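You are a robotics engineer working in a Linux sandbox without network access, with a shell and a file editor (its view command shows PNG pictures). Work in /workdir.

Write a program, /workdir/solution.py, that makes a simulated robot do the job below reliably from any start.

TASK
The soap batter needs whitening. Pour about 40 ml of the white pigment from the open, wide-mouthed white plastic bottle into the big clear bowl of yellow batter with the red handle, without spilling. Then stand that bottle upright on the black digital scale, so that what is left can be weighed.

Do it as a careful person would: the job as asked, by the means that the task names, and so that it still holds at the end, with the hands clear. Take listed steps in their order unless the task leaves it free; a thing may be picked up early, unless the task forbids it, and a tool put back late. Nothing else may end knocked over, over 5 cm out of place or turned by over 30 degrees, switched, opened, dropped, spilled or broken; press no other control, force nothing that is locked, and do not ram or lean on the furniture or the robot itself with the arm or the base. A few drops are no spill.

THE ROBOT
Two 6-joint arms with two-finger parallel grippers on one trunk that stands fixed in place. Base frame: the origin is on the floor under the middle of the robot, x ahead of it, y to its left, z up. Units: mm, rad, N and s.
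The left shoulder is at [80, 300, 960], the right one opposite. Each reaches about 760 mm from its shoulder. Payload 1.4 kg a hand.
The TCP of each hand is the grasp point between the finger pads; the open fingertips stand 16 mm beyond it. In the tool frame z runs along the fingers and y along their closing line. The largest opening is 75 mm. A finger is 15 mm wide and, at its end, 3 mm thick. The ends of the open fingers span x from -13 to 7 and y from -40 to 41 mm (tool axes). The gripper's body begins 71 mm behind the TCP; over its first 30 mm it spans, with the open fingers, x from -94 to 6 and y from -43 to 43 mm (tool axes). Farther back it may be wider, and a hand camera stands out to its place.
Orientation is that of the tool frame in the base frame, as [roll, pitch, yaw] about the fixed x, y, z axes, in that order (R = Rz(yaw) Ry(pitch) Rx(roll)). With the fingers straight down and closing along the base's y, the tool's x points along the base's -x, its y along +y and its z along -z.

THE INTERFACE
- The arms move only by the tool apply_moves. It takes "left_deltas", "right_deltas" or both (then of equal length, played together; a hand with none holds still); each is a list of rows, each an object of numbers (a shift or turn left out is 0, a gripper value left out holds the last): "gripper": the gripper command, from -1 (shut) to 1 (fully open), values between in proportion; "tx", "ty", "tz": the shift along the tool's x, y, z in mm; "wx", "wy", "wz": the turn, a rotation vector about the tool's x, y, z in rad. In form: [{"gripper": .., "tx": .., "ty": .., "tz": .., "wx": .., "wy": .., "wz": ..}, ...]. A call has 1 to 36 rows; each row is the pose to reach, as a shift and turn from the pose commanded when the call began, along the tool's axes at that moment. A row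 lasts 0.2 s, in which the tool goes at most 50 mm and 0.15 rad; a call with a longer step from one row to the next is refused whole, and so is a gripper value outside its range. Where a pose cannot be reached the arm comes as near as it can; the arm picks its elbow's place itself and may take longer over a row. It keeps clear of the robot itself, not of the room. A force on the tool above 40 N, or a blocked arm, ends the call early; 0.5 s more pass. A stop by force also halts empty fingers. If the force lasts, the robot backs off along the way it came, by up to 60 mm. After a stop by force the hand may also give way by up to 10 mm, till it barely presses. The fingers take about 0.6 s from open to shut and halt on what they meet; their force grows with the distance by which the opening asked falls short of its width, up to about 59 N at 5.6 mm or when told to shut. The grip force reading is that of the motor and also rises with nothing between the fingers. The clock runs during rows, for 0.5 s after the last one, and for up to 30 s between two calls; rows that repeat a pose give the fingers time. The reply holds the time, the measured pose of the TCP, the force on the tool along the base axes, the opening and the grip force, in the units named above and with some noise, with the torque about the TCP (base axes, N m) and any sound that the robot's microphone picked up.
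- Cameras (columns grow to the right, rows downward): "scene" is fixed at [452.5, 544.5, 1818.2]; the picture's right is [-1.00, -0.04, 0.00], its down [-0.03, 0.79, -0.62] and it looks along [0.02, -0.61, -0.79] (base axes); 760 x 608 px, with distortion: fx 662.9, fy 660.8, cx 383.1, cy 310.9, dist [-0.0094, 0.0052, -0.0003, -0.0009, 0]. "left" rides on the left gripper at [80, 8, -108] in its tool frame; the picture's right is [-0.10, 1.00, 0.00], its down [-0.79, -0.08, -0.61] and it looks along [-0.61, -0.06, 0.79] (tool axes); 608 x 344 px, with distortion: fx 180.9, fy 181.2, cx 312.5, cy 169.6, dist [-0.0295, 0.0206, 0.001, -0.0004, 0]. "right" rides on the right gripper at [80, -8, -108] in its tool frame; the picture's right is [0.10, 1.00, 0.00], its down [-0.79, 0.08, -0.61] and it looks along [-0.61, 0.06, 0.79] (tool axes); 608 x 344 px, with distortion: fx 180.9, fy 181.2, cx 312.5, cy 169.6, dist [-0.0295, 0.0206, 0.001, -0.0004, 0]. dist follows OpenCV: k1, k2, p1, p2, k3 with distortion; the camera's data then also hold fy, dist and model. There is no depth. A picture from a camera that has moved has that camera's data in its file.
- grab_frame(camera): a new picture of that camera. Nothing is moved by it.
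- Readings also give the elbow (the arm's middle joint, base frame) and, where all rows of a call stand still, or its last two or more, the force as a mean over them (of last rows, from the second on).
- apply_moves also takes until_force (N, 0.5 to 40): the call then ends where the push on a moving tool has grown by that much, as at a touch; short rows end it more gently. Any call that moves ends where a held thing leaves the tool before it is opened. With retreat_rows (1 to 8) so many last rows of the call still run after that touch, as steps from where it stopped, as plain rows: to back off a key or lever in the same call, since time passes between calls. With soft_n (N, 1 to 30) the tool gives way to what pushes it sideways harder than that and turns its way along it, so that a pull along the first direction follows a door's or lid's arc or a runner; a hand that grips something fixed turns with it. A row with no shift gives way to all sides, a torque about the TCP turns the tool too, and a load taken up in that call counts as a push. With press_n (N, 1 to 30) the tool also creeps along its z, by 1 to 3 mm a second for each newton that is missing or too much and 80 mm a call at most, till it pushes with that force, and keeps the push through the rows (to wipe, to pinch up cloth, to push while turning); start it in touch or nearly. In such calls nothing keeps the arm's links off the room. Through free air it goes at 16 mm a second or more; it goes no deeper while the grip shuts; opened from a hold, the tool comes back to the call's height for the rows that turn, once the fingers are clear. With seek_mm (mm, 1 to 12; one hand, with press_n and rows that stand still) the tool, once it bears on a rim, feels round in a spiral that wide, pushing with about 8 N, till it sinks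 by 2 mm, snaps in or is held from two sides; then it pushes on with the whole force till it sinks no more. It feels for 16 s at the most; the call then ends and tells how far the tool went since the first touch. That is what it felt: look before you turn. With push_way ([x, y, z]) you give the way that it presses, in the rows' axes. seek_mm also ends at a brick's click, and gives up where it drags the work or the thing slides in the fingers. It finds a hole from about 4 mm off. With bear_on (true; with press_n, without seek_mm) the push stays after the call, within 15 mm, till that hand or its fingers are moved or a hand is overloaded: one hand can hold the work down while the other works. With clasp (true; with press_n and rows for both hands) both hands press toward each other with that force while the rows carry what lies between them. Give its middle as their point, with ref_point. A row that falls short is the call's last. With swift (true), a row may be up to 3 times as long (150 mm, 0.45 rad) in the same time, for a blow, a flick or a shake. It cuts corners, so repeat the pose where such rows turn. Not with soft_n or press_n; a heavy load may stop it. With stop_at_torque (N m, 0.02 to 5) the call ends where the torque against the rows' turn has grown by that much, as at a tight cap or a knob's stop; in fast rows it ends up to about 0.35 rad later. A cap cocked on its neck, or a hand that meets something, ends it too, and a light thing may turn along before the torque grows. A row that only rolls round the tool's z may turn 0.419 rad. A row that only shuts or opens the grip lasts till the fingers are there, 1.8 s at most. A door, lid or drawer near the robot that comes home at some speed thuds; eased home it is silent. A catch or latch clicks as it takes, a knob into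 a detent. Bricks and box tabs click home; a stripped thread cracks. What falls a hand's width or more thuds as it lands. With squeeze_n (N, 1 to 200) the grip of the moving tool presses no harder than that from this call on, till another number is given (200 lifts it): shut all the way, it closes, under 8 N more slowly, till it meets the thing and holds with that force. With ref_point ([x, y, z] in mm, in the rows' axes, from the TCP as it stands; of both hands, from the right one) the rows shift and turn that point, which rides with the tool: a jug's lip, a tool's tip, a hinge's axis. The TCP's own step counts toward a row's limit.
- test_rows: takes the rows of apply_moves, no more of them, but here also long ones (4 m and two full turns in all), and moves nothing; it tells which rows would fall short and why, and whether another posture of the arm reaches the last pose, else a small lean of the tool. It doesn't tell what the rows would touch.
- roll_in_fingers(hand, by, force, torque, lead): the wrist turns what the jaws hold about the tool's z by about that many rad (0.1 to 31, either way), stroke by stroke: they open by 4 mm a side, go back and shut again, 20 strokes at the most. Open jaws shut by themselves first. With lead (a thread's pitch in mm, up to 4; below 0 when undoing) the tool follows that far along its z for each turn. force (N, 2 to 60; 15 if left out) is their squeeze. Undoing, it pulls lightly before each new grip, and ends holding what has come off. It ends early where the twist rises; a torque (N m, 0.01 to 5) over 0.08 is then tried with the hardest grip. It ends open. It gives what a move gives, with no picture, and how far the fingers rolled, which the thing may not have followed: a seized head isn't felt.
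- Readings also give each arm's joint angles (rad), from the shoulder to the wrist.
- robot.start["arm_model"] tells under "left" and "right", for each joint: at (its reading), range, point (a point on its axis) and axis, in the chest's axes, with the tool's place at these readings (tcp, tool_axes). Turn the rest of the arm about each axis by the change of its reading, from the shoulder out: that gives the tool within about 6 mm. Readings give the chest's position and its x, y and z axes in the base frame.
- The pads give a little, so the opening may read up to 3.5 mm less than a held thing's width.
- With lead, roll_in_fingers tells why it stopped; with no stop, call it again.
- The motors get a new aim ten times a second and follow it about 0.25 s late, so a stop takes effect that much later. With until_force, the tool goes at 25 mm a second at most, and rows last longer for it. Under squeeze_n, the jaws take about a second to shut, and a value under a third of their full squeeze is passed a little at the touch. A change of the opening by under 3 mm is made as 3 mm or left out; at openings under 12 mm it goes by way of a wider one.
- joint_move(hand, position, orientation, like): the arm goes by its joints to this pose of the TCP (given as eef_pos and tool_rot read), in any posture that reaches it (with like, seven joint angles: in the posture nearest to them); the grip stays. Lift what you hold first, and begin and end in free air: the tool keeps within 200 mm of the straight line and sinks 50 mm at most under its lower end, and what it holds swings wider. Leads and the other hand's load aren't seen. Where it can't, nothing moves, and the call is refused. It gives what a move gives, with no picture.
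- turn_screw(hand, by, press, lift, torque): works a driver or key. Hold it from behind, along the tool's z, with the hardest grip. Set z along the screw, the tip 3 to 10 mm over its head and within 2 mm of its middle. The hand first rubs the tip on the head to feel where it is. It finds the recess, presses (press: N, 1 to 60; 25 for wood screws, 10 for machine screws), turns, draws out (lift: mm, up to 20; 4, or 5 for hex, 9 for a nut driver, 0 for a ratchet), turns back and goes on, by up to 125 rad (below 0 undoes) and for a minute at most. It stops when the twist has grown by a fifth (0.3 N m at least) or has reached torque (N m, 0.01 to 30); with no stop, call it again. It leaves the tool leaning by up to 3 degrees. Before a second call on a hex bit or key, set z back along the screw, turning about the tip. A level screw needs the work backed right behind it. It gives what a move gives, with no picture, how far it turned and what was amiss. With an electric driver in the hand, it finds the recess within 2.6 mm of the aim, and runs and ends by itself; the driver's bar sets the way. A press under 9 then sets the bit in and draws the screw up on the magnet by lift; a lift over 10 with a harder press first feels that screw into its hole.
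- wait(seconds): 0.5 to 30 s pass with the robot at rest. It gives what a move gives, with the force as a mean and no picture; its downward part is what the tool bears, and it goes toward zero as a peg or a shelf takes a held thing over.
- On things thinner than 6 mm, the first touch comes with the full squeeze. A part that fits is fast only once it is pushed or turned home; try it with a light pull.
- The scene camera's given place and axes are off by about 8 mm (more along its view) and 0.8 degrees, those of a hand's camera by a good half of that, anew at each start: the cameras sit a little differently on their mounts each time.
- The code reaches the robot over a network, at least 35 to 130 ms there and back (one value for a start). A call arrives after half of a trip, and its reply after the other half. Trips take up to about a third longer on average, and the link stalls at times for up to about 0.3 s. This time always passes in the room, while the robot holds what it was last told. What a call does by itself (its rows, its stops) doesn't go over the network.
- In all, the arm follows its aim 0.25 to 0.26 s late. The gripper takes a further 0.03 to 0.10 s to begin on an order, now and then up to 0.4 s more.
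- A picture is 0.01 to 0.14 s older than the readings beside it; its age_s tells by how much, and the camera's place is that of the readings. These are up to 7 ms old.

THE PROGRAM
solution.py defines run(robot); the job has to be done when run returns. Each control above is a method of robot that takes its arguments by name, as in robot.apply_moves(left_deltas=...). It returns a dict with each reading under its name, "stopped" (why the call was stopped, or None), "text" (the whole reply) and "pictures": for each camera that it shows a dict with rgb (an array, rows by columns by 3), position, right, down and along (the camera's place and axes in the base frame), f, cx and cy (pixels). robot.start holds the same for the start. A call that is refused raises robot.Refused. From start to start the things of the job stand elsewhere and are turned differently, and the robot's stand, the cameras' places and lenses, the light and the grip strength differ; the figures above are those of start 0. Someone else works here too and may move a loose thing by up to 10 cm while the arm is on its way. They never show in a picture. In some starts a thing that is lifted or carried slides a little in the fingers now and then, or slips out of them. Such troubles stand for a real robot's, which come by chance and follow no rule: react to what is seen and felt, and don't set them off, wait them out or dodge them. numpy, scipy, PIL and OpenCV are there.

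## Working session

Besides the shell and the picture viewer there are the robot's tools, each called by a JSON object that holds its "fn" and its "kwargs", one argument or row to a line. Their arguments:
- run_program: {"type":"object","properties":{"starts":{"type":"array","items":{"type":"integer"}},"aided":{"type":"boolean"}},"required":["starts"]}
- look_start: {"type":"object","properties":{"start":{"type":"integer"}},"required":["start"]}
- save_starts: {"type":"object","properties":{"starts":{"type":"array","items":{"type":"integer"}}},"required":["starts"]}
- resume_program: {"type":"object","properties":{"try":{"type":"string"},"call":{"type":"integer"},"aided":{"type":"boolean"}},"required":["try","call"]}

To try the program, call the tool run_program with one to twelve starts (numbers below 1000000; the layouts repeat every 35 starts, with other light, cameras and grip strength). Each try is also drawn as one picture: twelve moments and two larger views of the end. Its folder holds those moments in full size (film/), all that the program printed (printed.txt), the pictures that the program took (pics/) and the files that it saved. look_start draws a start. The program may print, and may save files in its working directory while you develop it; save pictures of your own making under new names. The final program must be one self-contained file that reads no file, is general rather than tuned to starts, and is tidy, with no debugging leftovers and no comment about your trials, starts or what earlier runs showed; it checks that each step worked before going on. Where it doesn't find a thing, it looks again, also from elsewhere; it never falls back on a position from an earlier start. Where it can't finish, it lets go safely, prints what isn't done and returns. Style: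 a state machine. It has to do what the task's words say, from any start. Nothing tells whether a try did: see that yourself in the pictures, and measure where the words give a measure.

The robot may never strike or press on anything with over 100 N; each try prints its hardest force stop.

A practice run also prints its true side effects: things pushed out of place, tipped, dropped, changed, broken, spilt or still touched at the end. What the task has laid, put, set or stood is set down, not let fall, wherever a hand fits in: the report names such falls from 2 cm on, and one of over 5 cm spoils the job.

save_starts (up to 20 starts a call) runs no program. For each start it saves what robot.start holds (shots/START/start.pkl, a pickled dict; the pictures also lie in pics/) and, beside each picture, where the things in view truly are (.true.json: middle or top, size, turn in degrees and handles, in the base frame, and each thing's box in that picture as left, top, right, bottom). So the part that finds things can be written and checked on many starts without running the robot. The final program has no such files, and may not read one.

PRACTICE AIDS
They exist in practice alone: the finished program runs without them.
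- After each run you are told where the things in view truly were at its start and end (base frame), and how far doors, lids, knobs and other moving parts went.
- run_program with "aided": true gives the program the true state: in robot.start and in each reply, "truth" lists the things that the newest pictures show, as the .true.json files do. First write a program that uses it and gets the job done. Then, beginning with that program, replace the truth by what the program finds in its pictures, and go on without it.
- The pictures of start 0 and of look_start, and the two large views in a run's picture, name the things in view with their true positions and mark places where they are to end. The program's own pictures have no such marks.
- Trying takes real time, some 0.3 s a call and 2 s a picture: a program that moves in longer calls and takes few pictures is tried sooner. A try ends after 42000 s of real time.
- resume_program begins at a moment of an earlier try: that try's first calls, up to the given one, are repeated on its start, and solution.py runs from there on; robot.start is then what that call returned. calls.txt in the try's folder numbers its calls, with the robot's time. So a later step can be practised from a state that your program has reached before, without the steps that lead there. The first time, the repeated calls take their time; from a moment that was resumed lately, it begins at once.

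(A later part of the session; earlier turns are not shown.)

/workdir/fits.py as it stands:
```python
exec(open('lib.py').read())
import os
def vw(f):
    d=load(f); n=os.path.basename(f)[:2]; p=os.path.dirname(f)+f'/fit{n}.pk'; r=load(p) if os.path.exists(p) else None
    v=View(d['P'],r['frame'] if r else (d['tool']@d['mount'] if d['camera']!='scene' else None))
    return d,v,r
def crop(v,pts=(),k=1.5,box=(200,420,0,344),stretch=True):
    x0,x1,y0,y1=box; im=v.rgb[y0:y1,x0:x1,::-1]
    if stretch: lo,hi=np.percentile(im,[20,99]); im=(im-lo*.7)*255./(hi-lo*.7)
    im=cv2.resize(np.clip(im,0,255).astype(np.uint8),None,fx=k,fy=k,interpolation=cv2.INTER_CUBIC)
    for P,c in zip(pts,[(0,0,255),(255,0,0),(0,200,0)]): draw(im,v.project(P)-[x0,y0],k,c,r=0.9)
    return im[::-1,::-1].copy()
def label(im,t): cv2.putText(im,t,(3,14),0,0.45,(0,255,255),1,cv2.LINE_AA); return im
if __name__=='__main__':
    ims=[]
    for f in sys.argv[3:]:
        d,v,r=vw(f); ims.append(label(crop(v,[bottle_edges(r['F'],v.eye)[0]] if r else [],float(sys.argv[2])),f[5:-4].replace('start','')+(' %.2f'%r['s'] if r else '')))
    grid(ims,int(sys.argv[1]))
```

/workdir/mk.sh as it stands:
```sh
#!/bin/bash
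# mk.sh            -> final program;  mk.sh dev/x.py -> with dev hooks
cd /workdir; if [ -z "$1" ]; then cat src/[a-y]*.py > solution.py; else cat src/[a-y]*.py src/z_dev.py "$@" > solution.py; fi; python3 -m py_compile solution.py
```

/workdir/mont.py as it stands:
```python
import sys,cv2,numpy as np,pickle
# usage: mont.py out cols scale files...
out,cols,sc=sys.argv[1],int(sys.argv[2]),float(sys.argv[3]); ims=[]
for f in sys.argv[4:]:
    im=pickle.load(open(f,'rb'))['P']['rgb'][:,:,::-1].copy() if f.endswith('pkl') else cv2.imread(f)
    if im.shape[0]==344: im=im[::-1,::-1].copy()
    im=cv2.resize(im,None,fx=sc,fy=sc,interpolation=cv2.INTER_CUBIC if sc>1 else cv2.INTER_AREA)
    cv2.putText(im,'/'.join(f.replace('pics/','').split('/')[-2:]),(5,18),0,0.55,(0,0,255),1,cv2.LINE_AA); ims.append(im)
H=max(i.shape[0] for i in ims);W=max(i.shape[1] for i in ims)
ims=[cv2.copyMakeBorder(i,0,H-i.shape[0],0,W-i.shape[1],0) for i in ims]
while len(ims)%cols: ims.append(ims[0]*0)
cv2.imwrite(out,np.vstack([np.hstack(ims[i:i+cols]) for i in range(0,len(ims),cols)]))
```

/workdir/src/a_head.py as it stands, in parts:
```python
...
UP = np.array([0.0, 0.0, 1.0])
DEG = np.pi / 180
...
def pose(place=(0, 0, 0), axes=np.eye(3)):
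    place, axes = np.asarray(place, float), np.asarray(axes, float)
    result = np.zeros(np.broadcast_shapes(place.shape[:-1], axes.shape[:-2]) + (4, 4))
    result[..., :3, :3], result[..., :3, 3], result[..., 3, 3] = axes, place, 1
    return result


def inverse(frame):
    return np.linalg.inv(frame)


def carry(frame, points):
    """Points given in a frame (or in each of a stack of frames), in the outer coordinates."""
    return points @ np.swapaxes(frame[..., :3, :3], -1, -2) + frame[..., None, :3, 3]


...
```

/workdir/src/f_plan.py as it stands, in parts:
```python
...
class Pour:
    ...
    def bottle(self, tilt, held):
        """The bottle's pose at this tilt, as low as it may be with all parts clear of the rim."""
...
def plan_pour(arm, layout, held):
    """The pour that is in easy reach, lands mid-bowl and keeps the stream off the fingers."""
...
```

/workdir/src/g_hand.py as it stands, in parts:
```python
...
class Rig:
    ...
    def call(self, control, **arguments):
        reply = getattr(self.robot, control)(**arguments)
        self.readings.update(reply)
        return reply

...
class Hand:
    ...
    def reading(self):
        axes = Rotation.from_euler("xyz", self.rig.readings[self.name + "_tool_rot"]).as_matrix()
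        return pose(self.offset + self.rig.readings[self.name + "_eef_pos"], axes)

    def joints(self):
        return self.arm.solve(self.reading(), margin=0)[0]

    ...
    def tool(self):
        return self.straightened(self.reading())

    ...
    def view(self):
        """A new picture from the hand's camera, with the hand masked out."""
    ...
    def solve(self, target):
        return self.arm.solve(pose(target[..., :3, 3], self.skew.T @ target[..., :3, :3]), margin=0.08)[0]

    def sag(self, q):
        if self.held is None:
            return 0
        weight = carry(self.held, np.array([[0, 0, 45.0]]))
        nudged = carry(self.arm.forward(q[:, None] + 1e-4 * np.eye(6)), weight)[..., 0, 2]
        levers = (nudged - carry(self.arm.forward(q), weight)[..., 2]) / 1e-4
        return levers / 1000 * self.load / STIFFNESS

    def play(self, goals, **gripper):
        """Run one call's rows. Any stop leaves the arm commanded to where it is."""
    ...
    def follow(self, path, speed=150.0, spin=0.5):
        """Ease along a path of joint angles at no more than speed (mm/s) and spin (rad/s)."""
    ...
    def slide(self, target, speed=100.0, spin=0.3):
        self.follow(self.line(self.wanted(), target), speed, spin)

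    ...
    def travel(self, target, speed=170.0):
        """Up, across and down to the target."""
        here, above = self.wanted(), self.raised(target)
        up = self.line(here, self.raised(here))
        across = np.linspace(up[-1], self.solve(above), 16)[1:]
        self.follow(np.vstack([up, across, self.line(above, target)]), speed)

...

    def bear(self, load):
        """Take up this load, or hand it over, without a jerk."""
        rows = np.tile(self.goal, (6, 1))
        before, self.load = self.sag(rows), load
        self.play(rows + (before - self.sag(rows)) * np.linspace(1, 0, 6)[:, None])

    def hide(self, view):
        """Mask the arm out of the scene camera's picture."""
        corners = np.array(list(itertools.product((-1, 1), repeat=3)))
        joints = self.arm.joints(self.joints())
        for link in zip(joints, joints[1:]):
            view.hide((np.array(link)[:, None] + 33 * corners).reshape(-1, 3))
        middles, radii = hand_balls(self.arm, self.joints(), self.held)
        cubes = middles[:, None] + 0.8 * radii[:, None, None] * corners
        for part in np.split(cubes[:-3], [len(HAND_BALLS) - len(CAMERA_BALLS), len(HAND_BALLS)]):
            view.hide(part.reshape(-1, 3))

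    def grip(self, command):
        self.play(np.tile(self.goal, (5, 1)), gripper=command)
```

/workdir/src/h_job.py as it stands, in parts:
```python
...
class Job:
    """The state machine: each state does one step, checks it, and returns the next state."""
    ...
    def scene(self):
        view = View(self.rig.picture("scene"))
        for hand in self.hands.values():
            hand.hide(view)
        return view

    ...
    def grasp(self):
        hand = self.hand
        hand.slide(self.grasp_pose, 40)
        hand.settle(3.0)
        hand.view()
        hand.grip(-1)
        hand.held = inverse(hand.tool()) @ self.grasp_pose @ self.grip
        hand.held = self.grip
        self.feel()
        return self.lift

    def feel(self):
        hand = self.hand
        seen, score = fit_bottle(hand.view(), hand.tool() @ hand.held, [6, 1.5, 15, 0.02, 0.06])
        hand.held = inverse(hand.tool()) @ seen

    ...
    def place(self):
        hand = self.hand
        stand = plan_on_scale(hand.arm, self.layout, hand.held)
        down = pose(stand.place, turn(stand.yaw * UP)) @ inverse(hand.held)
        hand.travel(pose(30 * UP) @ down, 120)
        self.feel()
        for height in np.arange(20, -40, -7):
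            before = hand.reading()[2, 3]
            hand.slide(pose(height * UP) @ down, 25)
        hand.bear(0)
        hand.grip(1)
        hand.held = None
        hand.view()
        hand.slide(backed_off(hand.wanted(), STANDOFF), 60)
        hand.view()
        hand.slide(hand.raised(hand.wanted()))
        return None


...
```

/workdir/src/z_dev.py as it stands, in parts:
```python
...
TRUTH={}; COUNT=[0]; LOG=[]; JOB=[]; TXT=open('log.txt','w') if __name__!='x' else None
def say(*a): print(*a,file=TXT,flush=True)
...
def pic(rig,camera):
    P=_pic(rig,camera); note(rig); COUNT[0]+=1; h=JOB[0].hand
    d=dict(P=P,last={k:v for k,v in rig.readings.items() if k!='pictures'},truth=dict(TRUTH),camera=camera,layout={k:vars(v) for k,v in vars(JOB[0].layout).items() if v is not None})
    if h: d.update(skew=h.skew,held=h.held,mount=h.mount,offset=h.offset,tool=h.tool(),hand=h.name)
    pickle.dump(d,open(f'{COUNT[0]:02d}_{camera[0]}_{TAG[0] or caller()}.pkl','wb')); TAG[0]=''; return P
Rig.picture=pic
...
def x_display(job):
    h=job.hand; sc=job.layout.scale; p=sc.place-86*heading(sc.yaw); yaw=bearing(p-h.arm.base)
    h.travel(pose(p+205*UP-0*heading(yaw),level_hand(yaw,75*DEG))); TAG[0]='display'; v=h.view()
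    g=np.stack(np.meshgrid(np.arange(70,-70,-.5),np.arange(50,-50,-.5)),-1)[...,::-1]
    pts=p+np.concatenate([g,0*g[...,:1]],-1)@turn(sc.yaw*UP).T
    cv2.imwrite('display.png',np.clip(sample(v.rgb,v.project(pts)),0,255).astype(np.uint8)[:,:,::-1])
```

View /workdir/pics/m.png

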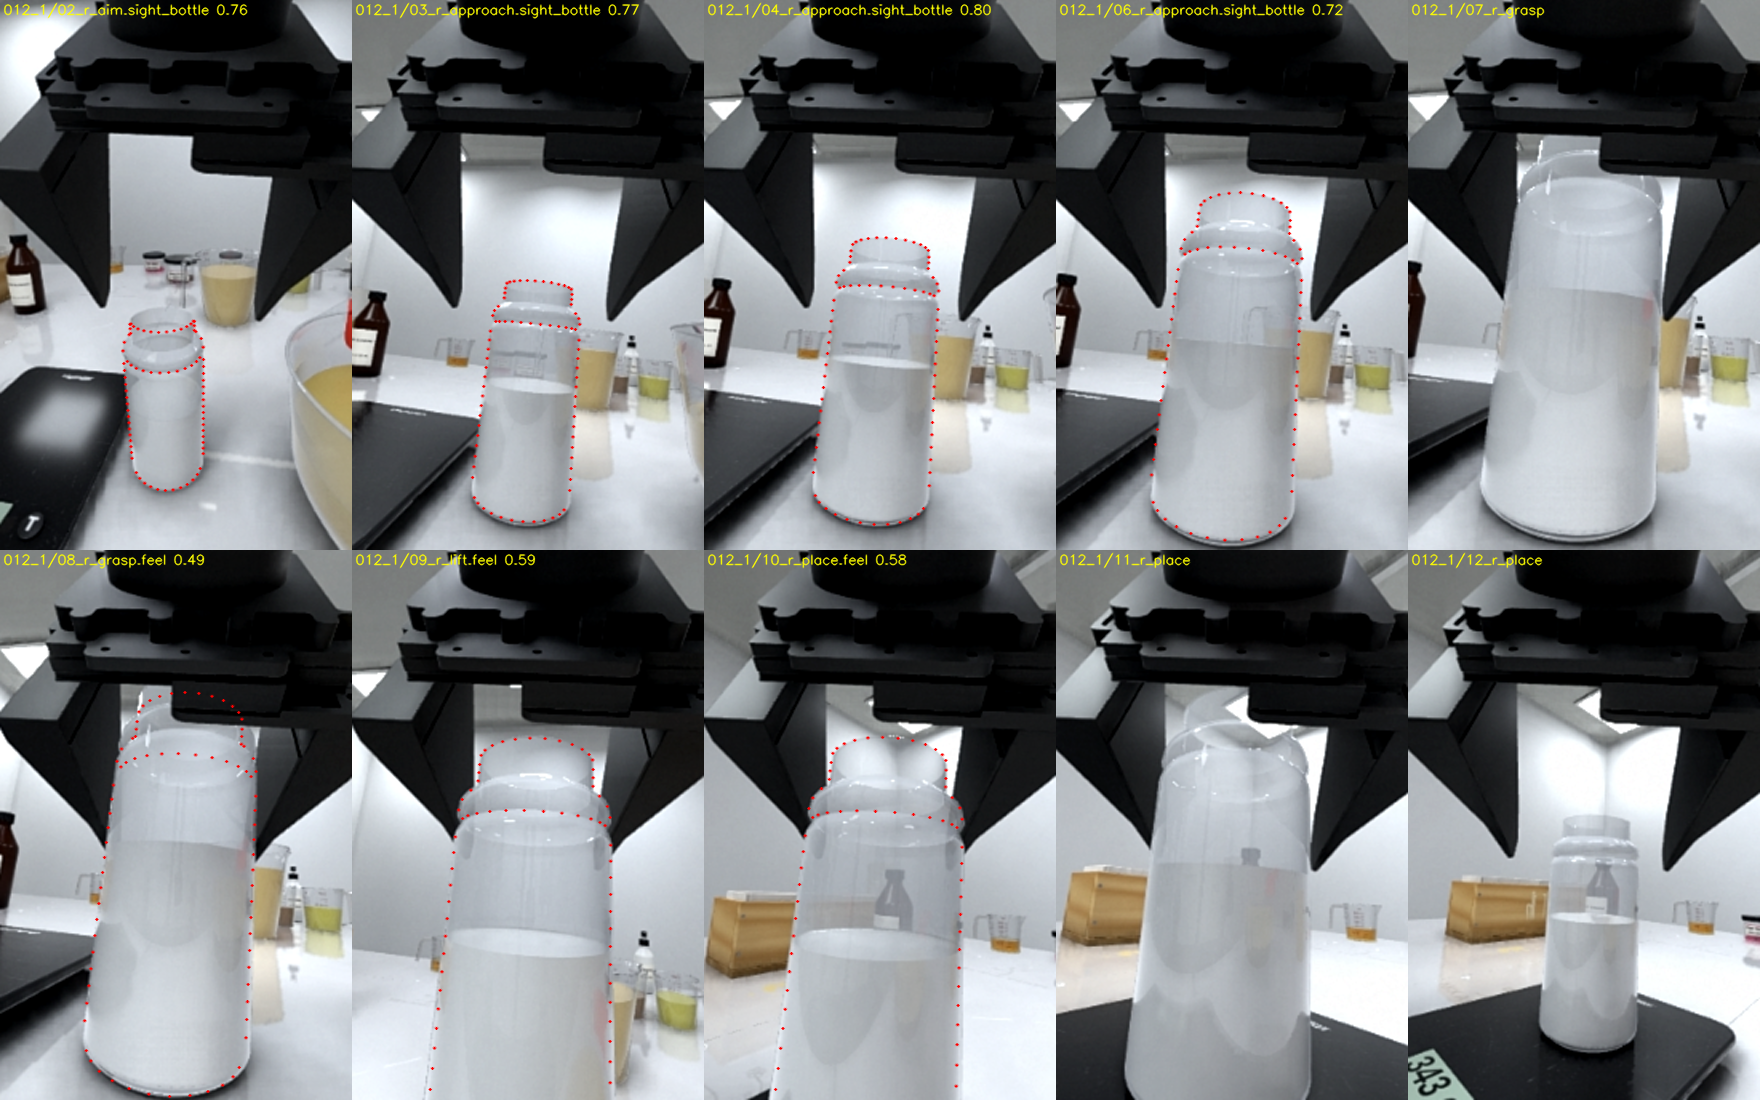

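```bash
cd /workdir; python3 - <<'E'
s=open('src/h_job.py').read()
a=s.index("        for height in np.arange(20"); b=s.index("        hand.grip(1)")
s=s[:a]+'''        stalls = 0
        for height in np.arange(24, -45, -6):
            before = hand.reading()[2, 3]
            hand.slide(pose(height * UP) @ down, 25)
            stalls = stalls + 1 if before - hand.reading()[2, 3] < 2.5 else 0
            if stalls == 2:
                break
        hand.rest()
'''+s[b:]
s=s.replace('''        hand.held = inverse(hand.tool()) @ self.grasp_pose @ self.grip
        hand.held = self.grip
        self.feel()
''','''        hand.held = self.grip
        hand.view()
''')
open('src/h_job.py','w').write(s)
s=open('src/g_hand.py').read()
a=s.index("    def bear("); b=s.index("    def hide(")
s=s[:a]+'''    def bear(self, load, goal=None):
        """Take up this load, or hand it over, without a jerk."""
        rows = np.tile(self.goal if goal is None else goal, (5, 1))
        self.load = load
        self.play(rows + (self.aim - rows - self.sag(rows) - self.trim) * np.linspace(0.8, 0, 5)[:, None])

    def rest(self):
        """Leave the load to what it stands on, and stop pushing."""
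        self.trim = np.zeros(6)
        self.bear(0.0, self.joints())

'''+s[b:]
s=s.replace("margin=0.08)[0]","margin=0.12)[0]")
open('src/g_hand.py','w').write(s)
s=open('src/z_dev.py').read()
s=s.replace("    pickle.dump(d,open(f'{COUNT[0]:02d}_{camera[0]}","    if h and 'titanium dioxide bottle' in TRUTH and h.held is not None: t=TRUTH['titanium dioxide bottle']; say('   true mid in tool',COUNT[0],carry(inverse(h.tool()),np.array([t['centre']])+0.)[0],'model',carry(h.held,75*UP[None])[0],'tilt',t['tilt'])\n    pickle.dump(d,open(f'{COUNT[0]:02d}_{camera[0]}")
open('src/z_dev.py','w').write(s)
E
cat > dev/x3.py <<'E'
def x_pour(job):
    h=job.hand; job.scene(); P=plan_pour(h.arm,job.layout,h.held); say('pour',P.lip-job.layout.bowl.place,P.side/DEG,P.cost)
    def at(t): return P.bottle(t*DEG,h.held)@inverse(h.held)
    def go(a,b,spin): h.follow(np.array([h.solve(at(t)) for t in np.linspace(a,b,8)[1:]]),100,spin)
    h.travel(at(0),120); last=0
    for t in (0,20,35,50,60):
        if t: go(last,t,0.3)
        last=t; h.rig.call('wait',seconds=1.0); TAG[0]=f'a{t}'; job.feel()
    TAG[0]='s60'; job.scene()
    for t in (65,69,73):
        go(last,t,0.1); last=t
        for k in range(3 if t==73 else 1):
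            TAG[0]=f'p{t}_{k}'; h.view(); h.rig.call('wait',seconds=1.0)
    for t in (60,50,35,20,0):
        go(last,t,0.3); last=t; h.rig.call('wait',seconds=1.0); TAG[0]=f'b{t}'; job.feel()
def run(robot):
    job=Job(robot); state=job.survey
    while state:
        if state==job.place: x_pour(job)
        state=state()
    x_display(job); job.scene()
E
./mk.sh dev/x3.py
```

```text
(no output)
```

{"fn": "run_program", "kwargs": {
  "starts": [2,3,4,5],
  "aided": true
}}

```text
start 2: the program ran to its end; ended at 113 s after 79 calls; force stops 0; side effects: none; picture: runs/013_start2/film.png
truly, at the start (base frame, mm): titanium dioxide bottle middle [470.0, 35.0, 975.0], turned 59.0 degrees; batter bowl middle [581.0, -203.0, 965.0], turned -70.0 degrees; digital scale pan top [568.0, 180.0, 918.0], turned -90.0 degrees; digital scale tare button middle [464.0, 125.0, 919.0], slid to -0.0 (shut 0.0, open 2.0); digital scale middle [550.0, 180.0, 909.0], turned -90.0 degrees; nozzle cap middle [550.0, -450.0, 926.0], turned -90.0 degrees
truly, at the end (base frame, mm): titanium dioxide bottle middle [573.0, 170.0, 993.0], turned 62.0 degrees; batter bowl middle [581.0, -203.0, 965.0], turned -70.0 degrees; digital scale pan top [568.0, 180.0, 918.0], turned -90.0 degrees; digital scale tare button middle [464.0, 125.0, 919.0], slid to -0.0 (shut 0.0, open 2.0); digital scale middle [550.0, 180.0, 909.0], turned -90.0 degrees
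truly, parts that move: digital scale tare button slides from 0 (shut) to 2 (open) mm: -0 at the start, -0 to -0 on the way, -0 at the end

start 3: the program ran to its end; ended at 110 s after 77 calls; force stops 0; side effects: none; picture: runs/013_start3/film.png
truly, at the start (base frame, mm): titanium dioxide bottle middle [689.0, -103.0, 975.0], turned 86.0 degrees; batter bowl middle [715.0, -299.0, 965.0], turned 92.0 degrees; digital scale pan top [618.0, 80.0, 918.0], turned -90.0 degrees; digital scale tare button middle [514.0, 25.0, 919.0], slid to -0.0 (shut 0.0, open 2.0); digital scale middle [600.0, 80.0, 909.0], turned -90.0 degrees; nozzle cap middle [600.0, -550.0, 926.0], turned -90.0 degrees
truly, at the end (base frame, mm): titanium dioxide bottle middle [612.0, 59.0, 993.0], turned 145.0 degrees; batter bowl middle [715.0, -299.0, 965.0], turned 91.0 degrees; digital scale pan top [618.0, 80.0, 918.0], turned -90.0 degrees; digital scale tare button middle [514.0, 25.0, 919.0], slid to -0.0 (shut 0.0, open 2.0); digital scale middle [600.0, 80.0, 909.0], turned -90.0 degrees
truly, parts that move: digital scale tare button slides from 0 (shut) to 2 (open) mm: -0 at the start, -0 to -0 on the way, -0 at the end

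start 4: the program crashed; ended at 27 s after 16 calls; force stops 0; side effects: none; picture: runs/013_start4/film.png
truly, at the start (base frame, mm): titanium dioxide bottle middle [550.0, -60.0, 975.0], turned -90.0 degrees; batter bowl middle [602.0, -313.0, 965.0], turned 108.0 degrees; digital scale pan top [568.0, 80.0, 918.0], turned -90.0 degrees; digital scale tare button middle [464.0, 25.0, 919.0], slid to -0.0 (shut 0.0, open 2.0); nozzle cap middle [550.0, -550.0, 926.0], turned -90.0 degrees; digital scale middle [550.0, 80.0, 909.0], turned -90.0 degrees
truly, at the end (base frame, mm): titanium dioxide bottle middle [568.0, -43.0, 975.0], turned 13.0 degrees; batter bowl middle [602.0, -313.0, 965.0], turned 108.0 degrees; digital scale pan top [568.0, 81.0, 918.0], turned -90.0 degrees; digital scale tare button middle [464.0, 26.0, 919.0], slid to -0.0 (shut 0.0, open 2.0); digital scale middle [550.0, 81.0, 909.0], turned -90.0 degrees; large measuring jug middle [901.0, -109.0, 967.0], turned -66.0 degrees
truly, parts that move: digital scale tare button slides from 0 (shut) to 2 (open) mm: -0 at the start, -0 to -0 on the way, -0 at the end
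Traceback (most recent call last):
  File "solution.py", line 1010, in run
    state=state()
  File "solution.py", line 912, in lift
    hand.slide(hand.raised(hand.wanted()), 70)
    ~~~~~~~~~~^^^^^^^^^^^^^^^^^^^^^^^^^^^^^^^^
  File "solution.py", line 785, in slide
    self.follow(self.line(self.wanted(), target), speed, spin)
    ~~~~~~~~~~~^^^^^^^^^^^^^^^^^^^^^^^^^^^^^^^^^^^^^^^^^^^^^^^
  File "solution.py", line 777, in follow
    self.play(self.goal + np.cumsum(eased, 0))
    ~~~~~~~~~^^^^^^^^^^^^^^^^^^^^^^^^^^^^^^^^^
  File "solution.py", line 973, in play
    try: _play(h,goals,**kw)
         ~~~~~^^^^^^^^^^^^^^
  File "solution.py", line 757, in play
    raise Trouble(f"the {self.name} hand was stopped: {reply['stopped']}")
<run_path>.Trouble: the right hand was stopped: stopped in row 10 (right hand): the held thing left the tool; the commanded pose is now the measured one

start 5: the program ran to its end; ended at 107 s after 79 calls; force stops 0; side effects: none; picture: runs/013_start5/film.png
truly, at the start (base frame, mm): titanium dioxide bottle middle [600.0, -10.0, 975.0], turned -90.0 degrees; batter bowl middle [637.0, -221.0, 965.0], turned 0.0 degrees; digital scale pan top [618.0, 130.0, 918.0], turned -90.0 degrees; digital scale tare button middle [514.0, 75.0, 919.0], slid to -0.0 (shut 0.0, open 2.0); digital scale middle [600.0, 130.0, 909.0], turned -90.0 degrees; nozzle cap middle [600.0, -500.0, 926.0], turned -90.0 degrees
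truly, at the end (base frame, mm): titanium dioxide bottle middle [615.0, 127.0, 993.0], turned -64.0 degrees; batter bowl middle [637.0, -221.0, 965.0], turned 0.0 degrees; digital scale pan top [618.0, 130.0, 918.0], turned -90.0 degrees; digital scale tare button middle [514.0, 75.0, 919.0], slid to -0.0 (shut 0.0, open 2.0); digital scale middle [600.0, 130.0, 909.0], turned -90.0 degrees
truly, parts that move: digital scale tare button slides from 0 (shut) to 2 (open) mm: -0 at the start, -0 to -0 on the way, -0 at the end
```

```bash
cd /workdir; grep -v "^approach\|^aim" runs/013_start4/log.txt | cut -c1-200; for s in 2 3 5; do echo == $s; grep "true mid\|^pour" runs/013_start$s/log.txt | awk 'NR<4||NR%4==0' | cut -c1-120; done; ls runs/013_start4/film; cat runs/013_start4/calls.txt | tail -5
```

```text
   fit 2 aim.sight_bottle 0.70 [16.9  5.2  6.9] [ 0.2 -0.9 -0. ]
   fit 3 approach.sight_bottle 0.73 [-0.5 -0.6  4.4] [0.5 0.3 0. ]
   fit 4 approach.sight_bottle 0.75 [-0.3  0.3 -0.4] [-0.1 -0.2  0. ]
   fit 5 approach.sight_bottle 0.76 [ 0.6 -0.   0.1] [ 0.3 -0.9  0. ]
grasp 9 t=20.2 [542.4 -66.3 986.2] dp [-0.4  0.8  0.2] dR [ 0.2 -0.1  0.5] dq [ -2  12 -11  -6   1   6] F [-7.7 -2.7 -1.1] op 75.1 
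grasp 5 t=22.1 [543.  -66.3 986.8] dp [0.2 0.8 0.8] dR [ 0.3 -0.   0.3] dq [-2 11 -7 -9 -1  2] F [-4.4 -2.4 -0.6] op 63.5 
   true mid in tool 7 [ 6.9  2.6 13.2] model [10.8  0.   2.8] tilt 0
lift 5 t=23.8 [543.4 -66.5 988.5] dp [0.6 0.6 2.5] dR [ 0.4 -0.1  0.3] dq [ -1  -7 -22 -72   1   2] F [-2.6 -1.  -1.9] op 63.5 
lift 16 t=26.7 [ 555.1  -60.9 1108.2] dp [ 12.3   6.2 -43.7] dR [ 2.8 -4.9  0.2] dq [0 0 0 0 0 0] F [-0.6  0.7  0.8] op 0.0 stopped in row 10 (right hand): the held thing left the tool; the commanded 
== 2
   true mid in tool 8 [ 30.   -9.4 -16.5] model [23.7  0.   4.3] tilt 0
   true mid in tool 9 [ 30.6  -6.1 -13.5] model [23.7  0.   4.3] tilt 0
   true mid in tool 10 [ 30.6  -6.1 -13.5] model [19.9  0.1  7.1] tilt 0
pour [-6.7  9.9  0. ] -65.0 0.0
   true mid in tool 14 [ 23.3 -13.4 -14.9] model [21.5  0.1  7.5] tilt 51
   true mid in tool 18 [ 22.6 -12.1 -16.9] model [9.2 0.4 5.1] tilt 69
   true mid in tool 22 [ 20.4 -14.  -16.6] model [9.2 0.4 5.1] tilt 62
   true mid in tool 26 [ 27.2 -17.8  -8.5] model [20.7  0.   8. ] tilt 3
== 3
   true mid in tool 7 [ 27.1 -17.7  -2.6] model [23.7  0.   4.3] tilt 0
   true mid in tool 8 [ 31.5 -17.9  -2.1] model [23.7  0.   4.3] tilt 2
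   true mid in tool 9 [ 30.5 -17.9  -2.4] model [20.3  0.6  6.2] tilt 2
pour [-28.3  11.5   0. ] -75.0 0.6669649169271669
   true mid in tool 13 [ 18.8 -10.3 -13.5] model [21.4  1.3  6.2] tilt 50
   true mid in tool 17 [ 16.8  -6.6 -14.3] model [21.9  1.9  7.5] tilt 70
   true mid in tool 21 [ 14.2  -9.6 -14.7] model [21.9  1.9  7.5] tilt 61
   true mid in tool 25 [ 31.3 -19.4  -7.4] model [21.4  0.9  4.7] tilt 2
== 5
   true mid in tool 8 [19.5 18.9  4.6] model [20.4  0.   5.3] tilt 0
   true mid in tool 9 [20.9 20.1  5.7] model [20.4  0.   5.3] tilt 0
   true mid in tool 10 [20.9 20.1  5.7] model [27.3 -0.3 14.9] tilt 0
pour [-4.8 11.   0. ] -75.0 0.10091775580636304
   true mid in tool 14 [35.6 13.6 13. ] model [14.8  0.4 10.6] tilt 51
   true mid in tool 18 [39.1  7.6 15.8] model [16.8 -0.1  9.8] tilt 70
   true mid in tool 22 [36.2  8.1 14.4] model [16.8 -0.1  9.8] tilt 63
   true mid in tool 26 [21.1 17.7  4.1] model [13.7  0.1  9.2] tilt 3
00_0s.png
01_0s.png
02_0s.png
03_9s.png
04_9s.png
05_15s.png
06_15s.png
07_20s.png
08_20s.png
09_27s.png
10_27s.png
11_27s.png
12 20.3 s grab_frame
13 22.1 s apply_moves
14 22.2 s grab_frame
15 23.8 s apply_moves
16 26.7 s apply_moves
```

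View /workdir/runs/013_start4/film.png

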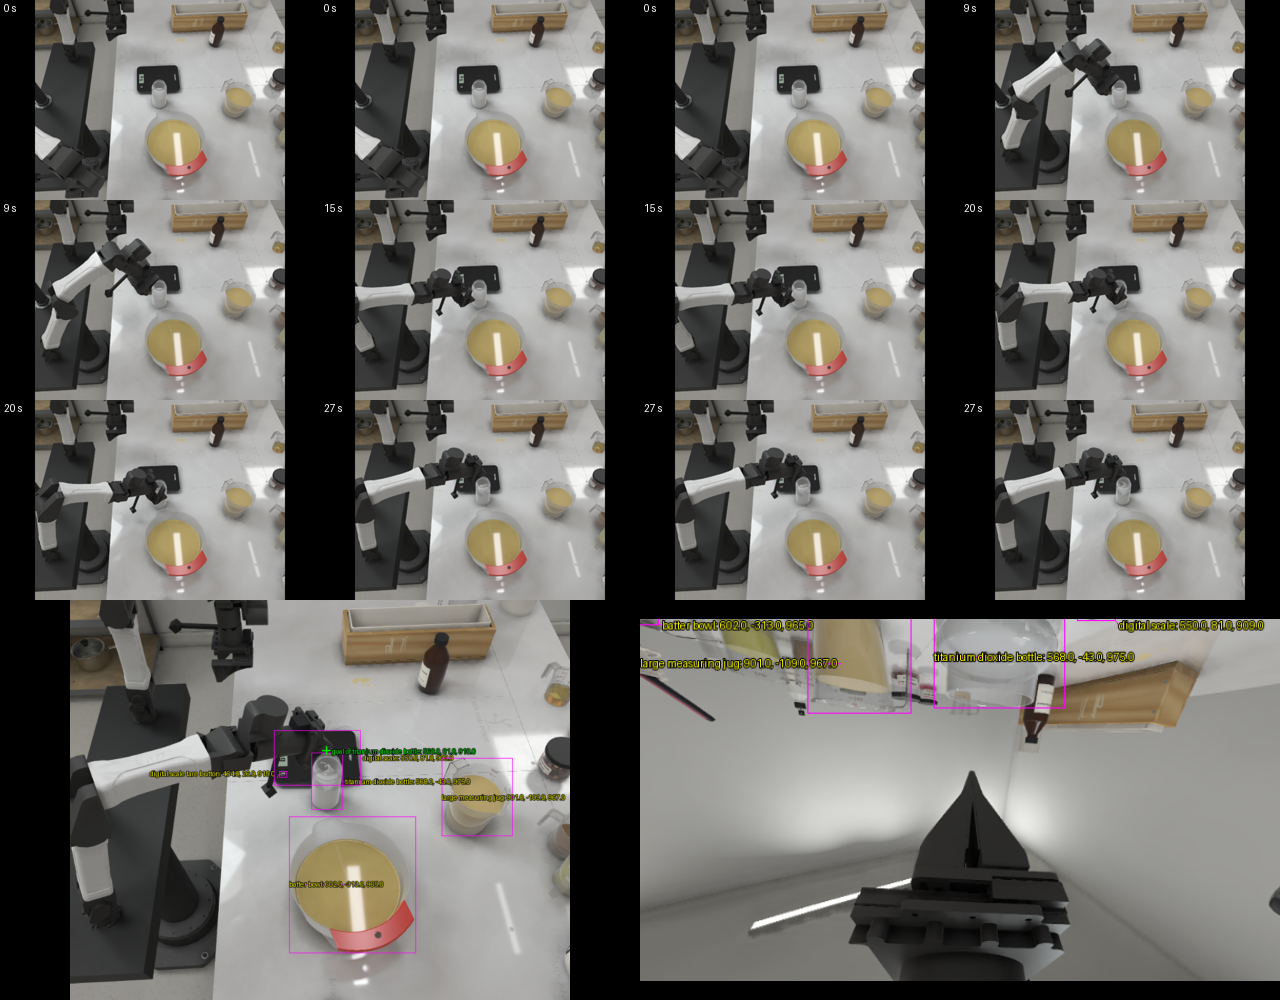

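```bash
cd /workdir; cat > dev/x4.py <<'E'
GRIP_DEPTH=-6.0
GRIPS=((20*DEG,86.),)
def run(robot):
    job=Job(robot); state=job.survey
    try:
        while state: state=state()
        x_display(job)
    except Trouble as t: print(t)
    job.scene()
E
./mk.sh dev/x4.py
```

```text
(no output)
```

{"fn": "run_program", "kwargs": {
  "starts": [4,1],
  "aided": true
}}

```text
start 4: the program ran to its end; ended at 49 s after 32 calls; force stops 0; side effects: none; picture: runs/014_start4/film.png
truly, at the start (base frame, mm): titanium dioxide bottle middle [550.0, -60.0, 975.0], turned -90.0 degrees; batter bowl middle [602.0, -313.0, 965.0], turned 108.0 degrees; digital scale pan top [568.0, 80.0, 918.0], turned -90.0 degrees; digital scale tare button middle [464.0, 25.0, 919.0], slid to -0.0 (shut 0.0, open 2.0); nozzle cap middle [550.0, -550.0, 926.0], turned -90.0 degrees; digital scale middle [550.0, 80.0, 909.0], turned -90.0 degrees
truly, at the end (base frame, mm): titanium dioxide bottle middle [571.0, 60.0, 993.0], turned -52.0 degrees; batter bowl middle [602.0, -313.0, 965.0], turned 108.0 degrees; digital scale pan top [568.0, 80.0, 918.0], turned -90.0 degrees; digital scale tare button middle [464.0, 25.0, 919.0], slid to -0.0 (shut 0.0, open 2.0); digital scale middle [550.0, 80.0, 909.0], turned -90.0 degrees
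truly, parts that move: digital scale tare button slides from 0 (shut) to 2 (open) mm: -0 at the start, -0 to -0 on the way, -0 at the end

start 1: the program ran to its end; ended at 56 s after 40 calls; force stops 0; side effects: none; picture: runs/014_start1/film.png
truly, at the start (base frame, mm): titanium dioxide bottle middle [550.0, -10.0, 975.0], turned -90.0 degrees; batter bowl middle [535.0, -229.0, 965.0], turned 158.0 degrees; digital scale pan top [568.0, 130.0, 918.0], turned -90.0 degrees; digital scale tare button middle [464.0, 75.0, 919.0], slid to -0.0 (shut 0.0, open 2.0); digital scale middle [550.0, 130.0, 909.0], turned -90.0 degrees; nozzle cap middle [550.0, -500.0, 926.0], turned -90.0 degrees
truly, at the end (base frame, mm): titanium dioxide bottle middle [569.0, 125.0, 993.0], turned -49.0 degrees; batter bowl middle [535.0, -229.0, 965.0], turned 158.0 degrees; digital scale pan top [568.0, 130.0, 918.0], turned -90.0 degrees; digital scale tare button middle [464.0, 75.0, 919.0], slid to -0.0 (shut 0.0, open 2.0); digital scale middle [550.0, 130.0, 909.0], turned -90.0 degrees
truly, parts that move: digital scale tare button slides from 0 (shut) to 2 (open) mm: -0 at the start, -0 to -0 on the way, -0 at the end
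```

```bash
cd /workdir; for s in 4 1; do grep -v "^approach\|^aim\|sight_b" runs/014_start$s/log.txt | cut -c1-160; done; python3 mont.py pics/m.png 5 1.5 runs/01[234]_*/display.png
```

```text
grasp 9 t=19.8 [535.7 -70.4 985.8] dp [ 0.1  0.2 -0.2] dR [ 0.2 -0.1  0.1] dq [ -4  12 -14  -3  -3  -1] F [-5.3 -2.2 -0.9] op 75.1 
grasp 5 t=21.8 [536.6 -70.1 987.2] dp [1.  0.5 1.2] dR [ 0.2 -0.1  0.2] dq [ -3  11  -6 -10  -1   0] F [-3.1 -0.9  1.1] op 64.3 
   true mid in tool 7 [ 5.9  3.2 19.7] model [8.3 0.  9.4] tilt 0
lift 5 t=23.5 [537.7 -69.9 988.6] dp [2.1 0.7 2.6] dR [ 0.4 -0.4  0.2] dq [ -2 -11 -23 -70   0  -1] F [-3.9 -1.5 -2.9] op 64.3 
lift 16 t=27.3 [ 537.6  -70.5 1153.3] dp [2.  0.1 1.9] dR [ 0.6 -0.6  0.4] dq [  1  -7 -36 -57   6   1] F [-4.8 -1.6 -6. ] op 63.7 
   true mid in tool 8 [ 8.1  3.5 20.5] model [8.3 0.  9.4] tilt 1
   fit 8 lift.feel 0.43 [4.4 1.  3.2] [-0.3 -2.5  0. ]
place 15 t=31.3 [ 560.    54.4 1023.9] dp [ 6.5 -0.6 -7.4] dR [-0.1  0.9 -0.7] dq [  1 -41  -1 -79 -18  -8] F [ 4.6  2.9 -1. ] op 62.4 
   true mid in tool 9 [11.2 -6.1 16.6] model [ 3.8  1.3 12.4] tilt 1
   fit 9 place.feel 0.51 [-3.6 -0.2 -1.2] [-0.2 -2.1  0. ]
place 3 t=32.9 [ 559.4   54.4 1015.9] dp [ 5.9 -0.6 -9.4] dR [-0.2  1.  -0.6] dq [  1 -41  -6 -76 -17  -8] F [ 6.   3.7 -1.9] op 62.4 
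place 3 t=34.1 [ 559.4   54.7 1010.8] dp [ 5.9 -0.3 -8.5] dR [-0.   0.8 -0.7] dq [  0 -39  -9 -71 -19  -9] F [ 6.2  3.5 -2.1] op 62.4 
place 3 t=35.4 [ 560.4   55.5 1010.2] dp [ 6.9  0.5 -3.1] dR [ 0.4  0.  -0.6] dq [  0 -35  -7 -61 -18  -8] F [8.8 5.1 1.1] op 62.4 
place 3 t=36.6 [ 560.9   56.3 1010. ] dp [7.4 1.3 2.7] dR [ 0.9 -0.7 -0.6] dq [ -1 -29  -6 -53 -18  -9] F [5.9 4.  0.8] op 62.4 
place 5 t=38.2 [ 559.4   55.9 1008.6] dp [-1.5 -0.4 -1.4] dR [-0.3  0.3 -0. ] dq [-1  3 -4 -6 -2  0] F [-1.5 -1.1 -0.4] op 62.4 
place 5 t=40.0 [ 560.5   55.8 1009.5] dp [-0.4 -0.5 -0.5] dR [-0.1  0.1 -0. ] dq [ 0  2 -3 -1  0  1] F [2.4 0.1 0.9] op 75.1 
place 14 t=43.5 [ 505.3  -25.5 1047.6] dp [ 2.   2.9 -2.6] dR [ 0.2  0.  -0.3] dq [ -5 -10   0  16  -7  -8] F [ 1.9  2.7 -1.3] op 75.1 
place 9 t=46.1 [ 501.9  -28.7 1138.2] dp [-1.4 -0.3  3.7] dR [ 0.5 -0.5 -0.3] dq [ -1  14 -14  15  -5  -8] F [-5.  -1.3 -3.6] op 75.1 
x_display 10 t=48.7 [ 380.    -6.7 1159.7] dp [ 1.8 -0.9  0.7] dR [ 0.3 -0.3  0.2] dq [  6  11 -20  17   7   8] F [-1.  -2.5 -3.7] op 75.1 
grasp 9 t=24.8 [544.3 -21.  980.9] dp [-3.9  0.5 -5.1] dR [-0.3  0.6  0. ] dq [-4 10 -8 -8 -3 -3] F [-3.6 -1.9  0.5] op 75.0 
grasp 2 t=25.7 [548.  -20.8 986. ] dp [-0.2  0.7 -0. ] dR [-0.  -0.1  0.2] dq [-4 10 -8 -4 -1  0] F [-3.7 -2.9  0.2] op 75.0 
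grasp 5 t=27.6 [548.5 -21.2 986.3] dp [0.3 0.3 0.3] dR [ 0.  -0.2  0. ] dq [-4  9 -7 -2 -3 -1] F [-3.9 -1.  -0.3] op 62.6 
   true mid in tool 9 [ 9.1 11.4  8.1] model [8.3 0.  9.4] tilt 0
lift 5 t=29.3 [548.4 -20.7 987.5] dp [0.2 0.8 1.5] dR [ 0.1 -0.4  0.1] dq [ -5 -10 -24 -64   2   0] F [-3.8 -2.2 -4.9] op 62.6 
lift 16 t=33.1 [ 549.9  -20.7 1149.2] dp [ 1.7  0.8 -2. ] dR [ 0.1 -0.4  0.1] dq [ -3 -11 -38 -49   4   1] F [-4.5 -4.  -7.5] op 62.6 
   true mid in tool 10 [15.7 12.  10.1] model [8.3 0.  9.4] tilt 0
   fit 10 lift.feel 0.51 [ 7.1  0.  -2.3] [-0.1 -0.7  0. ]
place 17 t=37.4 [ 569.3  110.3 1020. ] dp [  2.5   1.1 -16.5] dR [-0.9  1.1 -0.2] dq [ -3 -45 -17 -77 -12  -3] F [ 8.2  5.8 -1.2] op 62.6 
   true mid in tool 11 [16.1  9.  16.3] model [ 8.   0.3 16.9] tilt 2
   fit 11 place.feel 0.52 [ 1.7 -0.4  1.1] [-0.3 -0.9 -0. ]
place 3 t=39.0 [ 569.3  110.6 1016.8] dp [  2.5   1.4 -13.7] dR [-0.8  0.9 -0.2] dq [ -4 -44 -11 -80 -13  -3] F [ 8.2  4.8 -1.6] op 62.6 
place 3 t=40.2 [ 569.9  111.1 1014.1] dp [  3.1   1.9 -10.4] dR [-0.5  0.6 -0.3] dq [ -4 -42  -8 -76 -15  -4] F [ 7.   5.9 -0.9] op 62.6 
place 3 t=41.6 [ 570.7  111.4 1013.4] dp [ 3.9  2.2 -5.1] dR [ 0.  -0.1 -0.2] dq [ -3 -37  -7 -68 -11  -3] F [ 6.6  5.5 -1.7] op 62.6 
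place 3 t=42.8 [ 571.4  112.2 1012.8] dp [4.6 3.  0.3] dR [ 0.4 -0.7 -0.1] dq [ -3 -34  -2 -64 -11  -3] F [5.7 4.7 0.4] op 62.6 
place 5 t=44.5 [ 570.8  112.5 1011.1] dp [-0.6  0.3 -1.7] dR [-0.1  0.2  0.1] dq [-1 -1 -2  0  1  0] F [-6.8 -4.8 -3.2] op 62.6 
place 5 t=47.1 [ 570.5  112.9 1011.3] dp [-0.9  0.7 -1.5] dR [-0.1  0.1 -0. ] dq [-2  0 -3  0 -2  0] F [0.4 0.  0.9] op 74.6 
place 14 t=50.6 [ 513.1   30.2 1044.2] dp [ 1.2  2.6 -6.1] dR [-0.4  0.9  0. ] dq [ -3 -19  15 -12  -1  -3] F [4.  3.6 1.1] op 74.6 
place 9 t=53.0 [ 510.6   29.2 1134.6] dp [-1.3  1.6 -0.6] dR [0.1 0.1 0. ] dq [-4  1 -5  4 -3 -3] F [-2.6 -1.5 -3.3] op 74.6 
x_display 10 t=55.7 [ 376.4   19.  1154.2] dp [ 2.2  0.2 -0.9] dR [ 0.1 -0.1  0.5] dq [ 6 -2 -3  6  9 11] F [4.3 5.4 5.5] op 74.6 
```

View /workdir/pics/m.png

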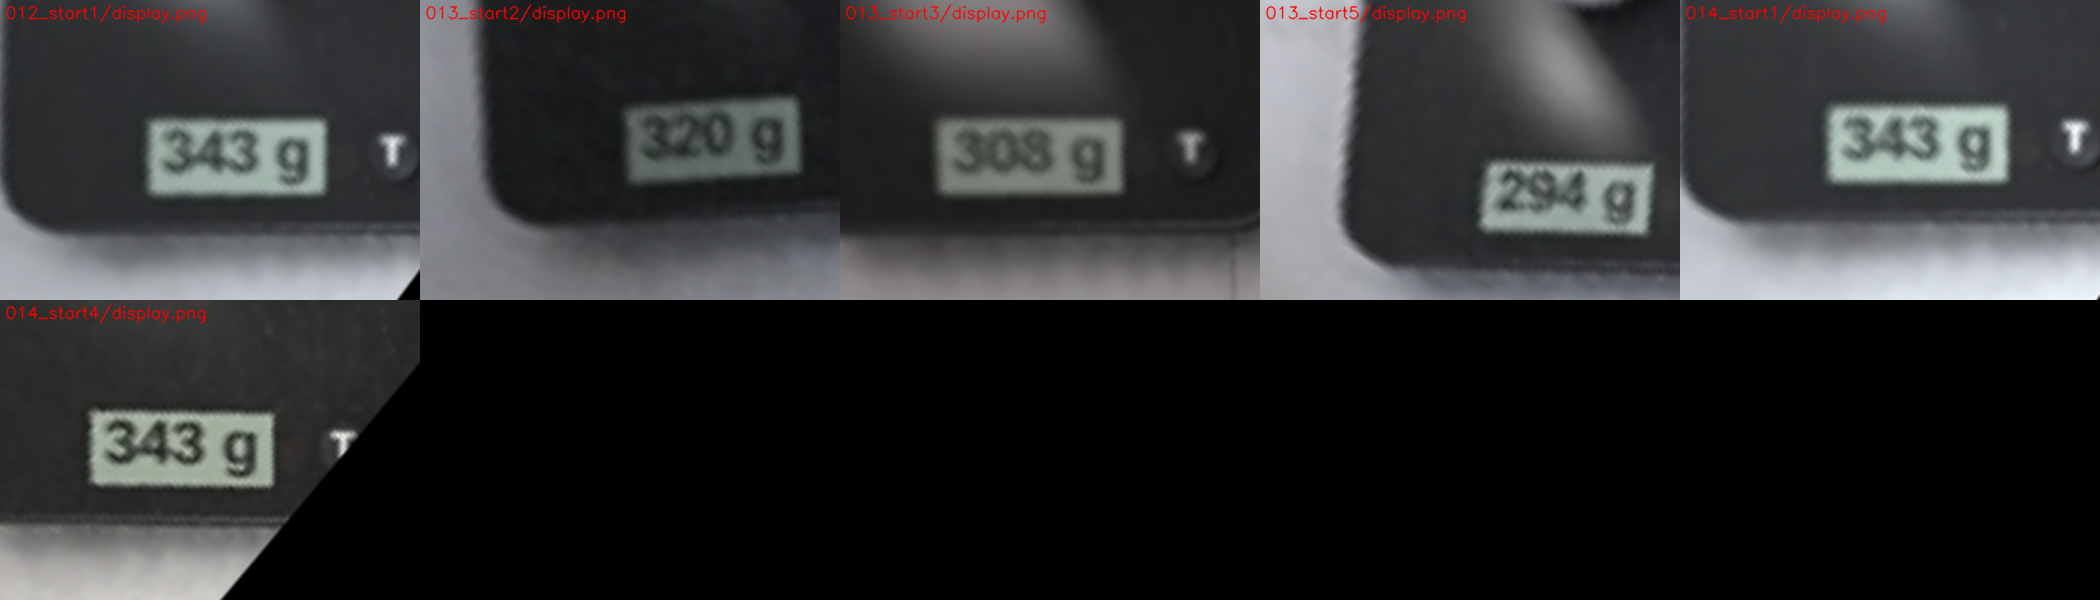

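```bash
cd /workdir; ls runs/013_start2/*.pkl | xargs -n1 basename | tr '\n' ' '; python3 fits.py 8 1.05 runs/013_start{2,3,5}/*_{a0,a20,a35,a50,a60,p73_2,b50,b0}.pkl
```

```text
01_s_survey.scene.pkl 02_r_aim.sight_bottle.pkl 03_r_approach.sight_bottle.pkl 04_r_approach.sight_bottle.pkl 05_r_approach.sight_bottle.pkl 06_r_approach.sight_bottle.pkl 07_r_grasp.pkl 08_r_grasp.pkl 09_r_lift.feel.pkl 10_s_x_pour.scene.pkl 11_r_a0.pkl 12_r_a20.pkl 13_r_a35.pkl 14_r_a50.pkl 15_r_a60.pkl 16_s_s60.pkl 17_r_p65_0.pkl 18_r_p69_0.pkl 19_r_p73_0.pkl 20_r_p73_1.pkl 21_r_p73_2.pkl 22_r_b60.pkl 23_r_b50.pkl 24_r_b35.pkl 25_r_b20.pkl 26_r_b0.pkl 27_r_place.feel.pkl 28_r_place.pkl 29_r_place.pkl 30_r_display.pkl 31_s_scene.pkl 
```

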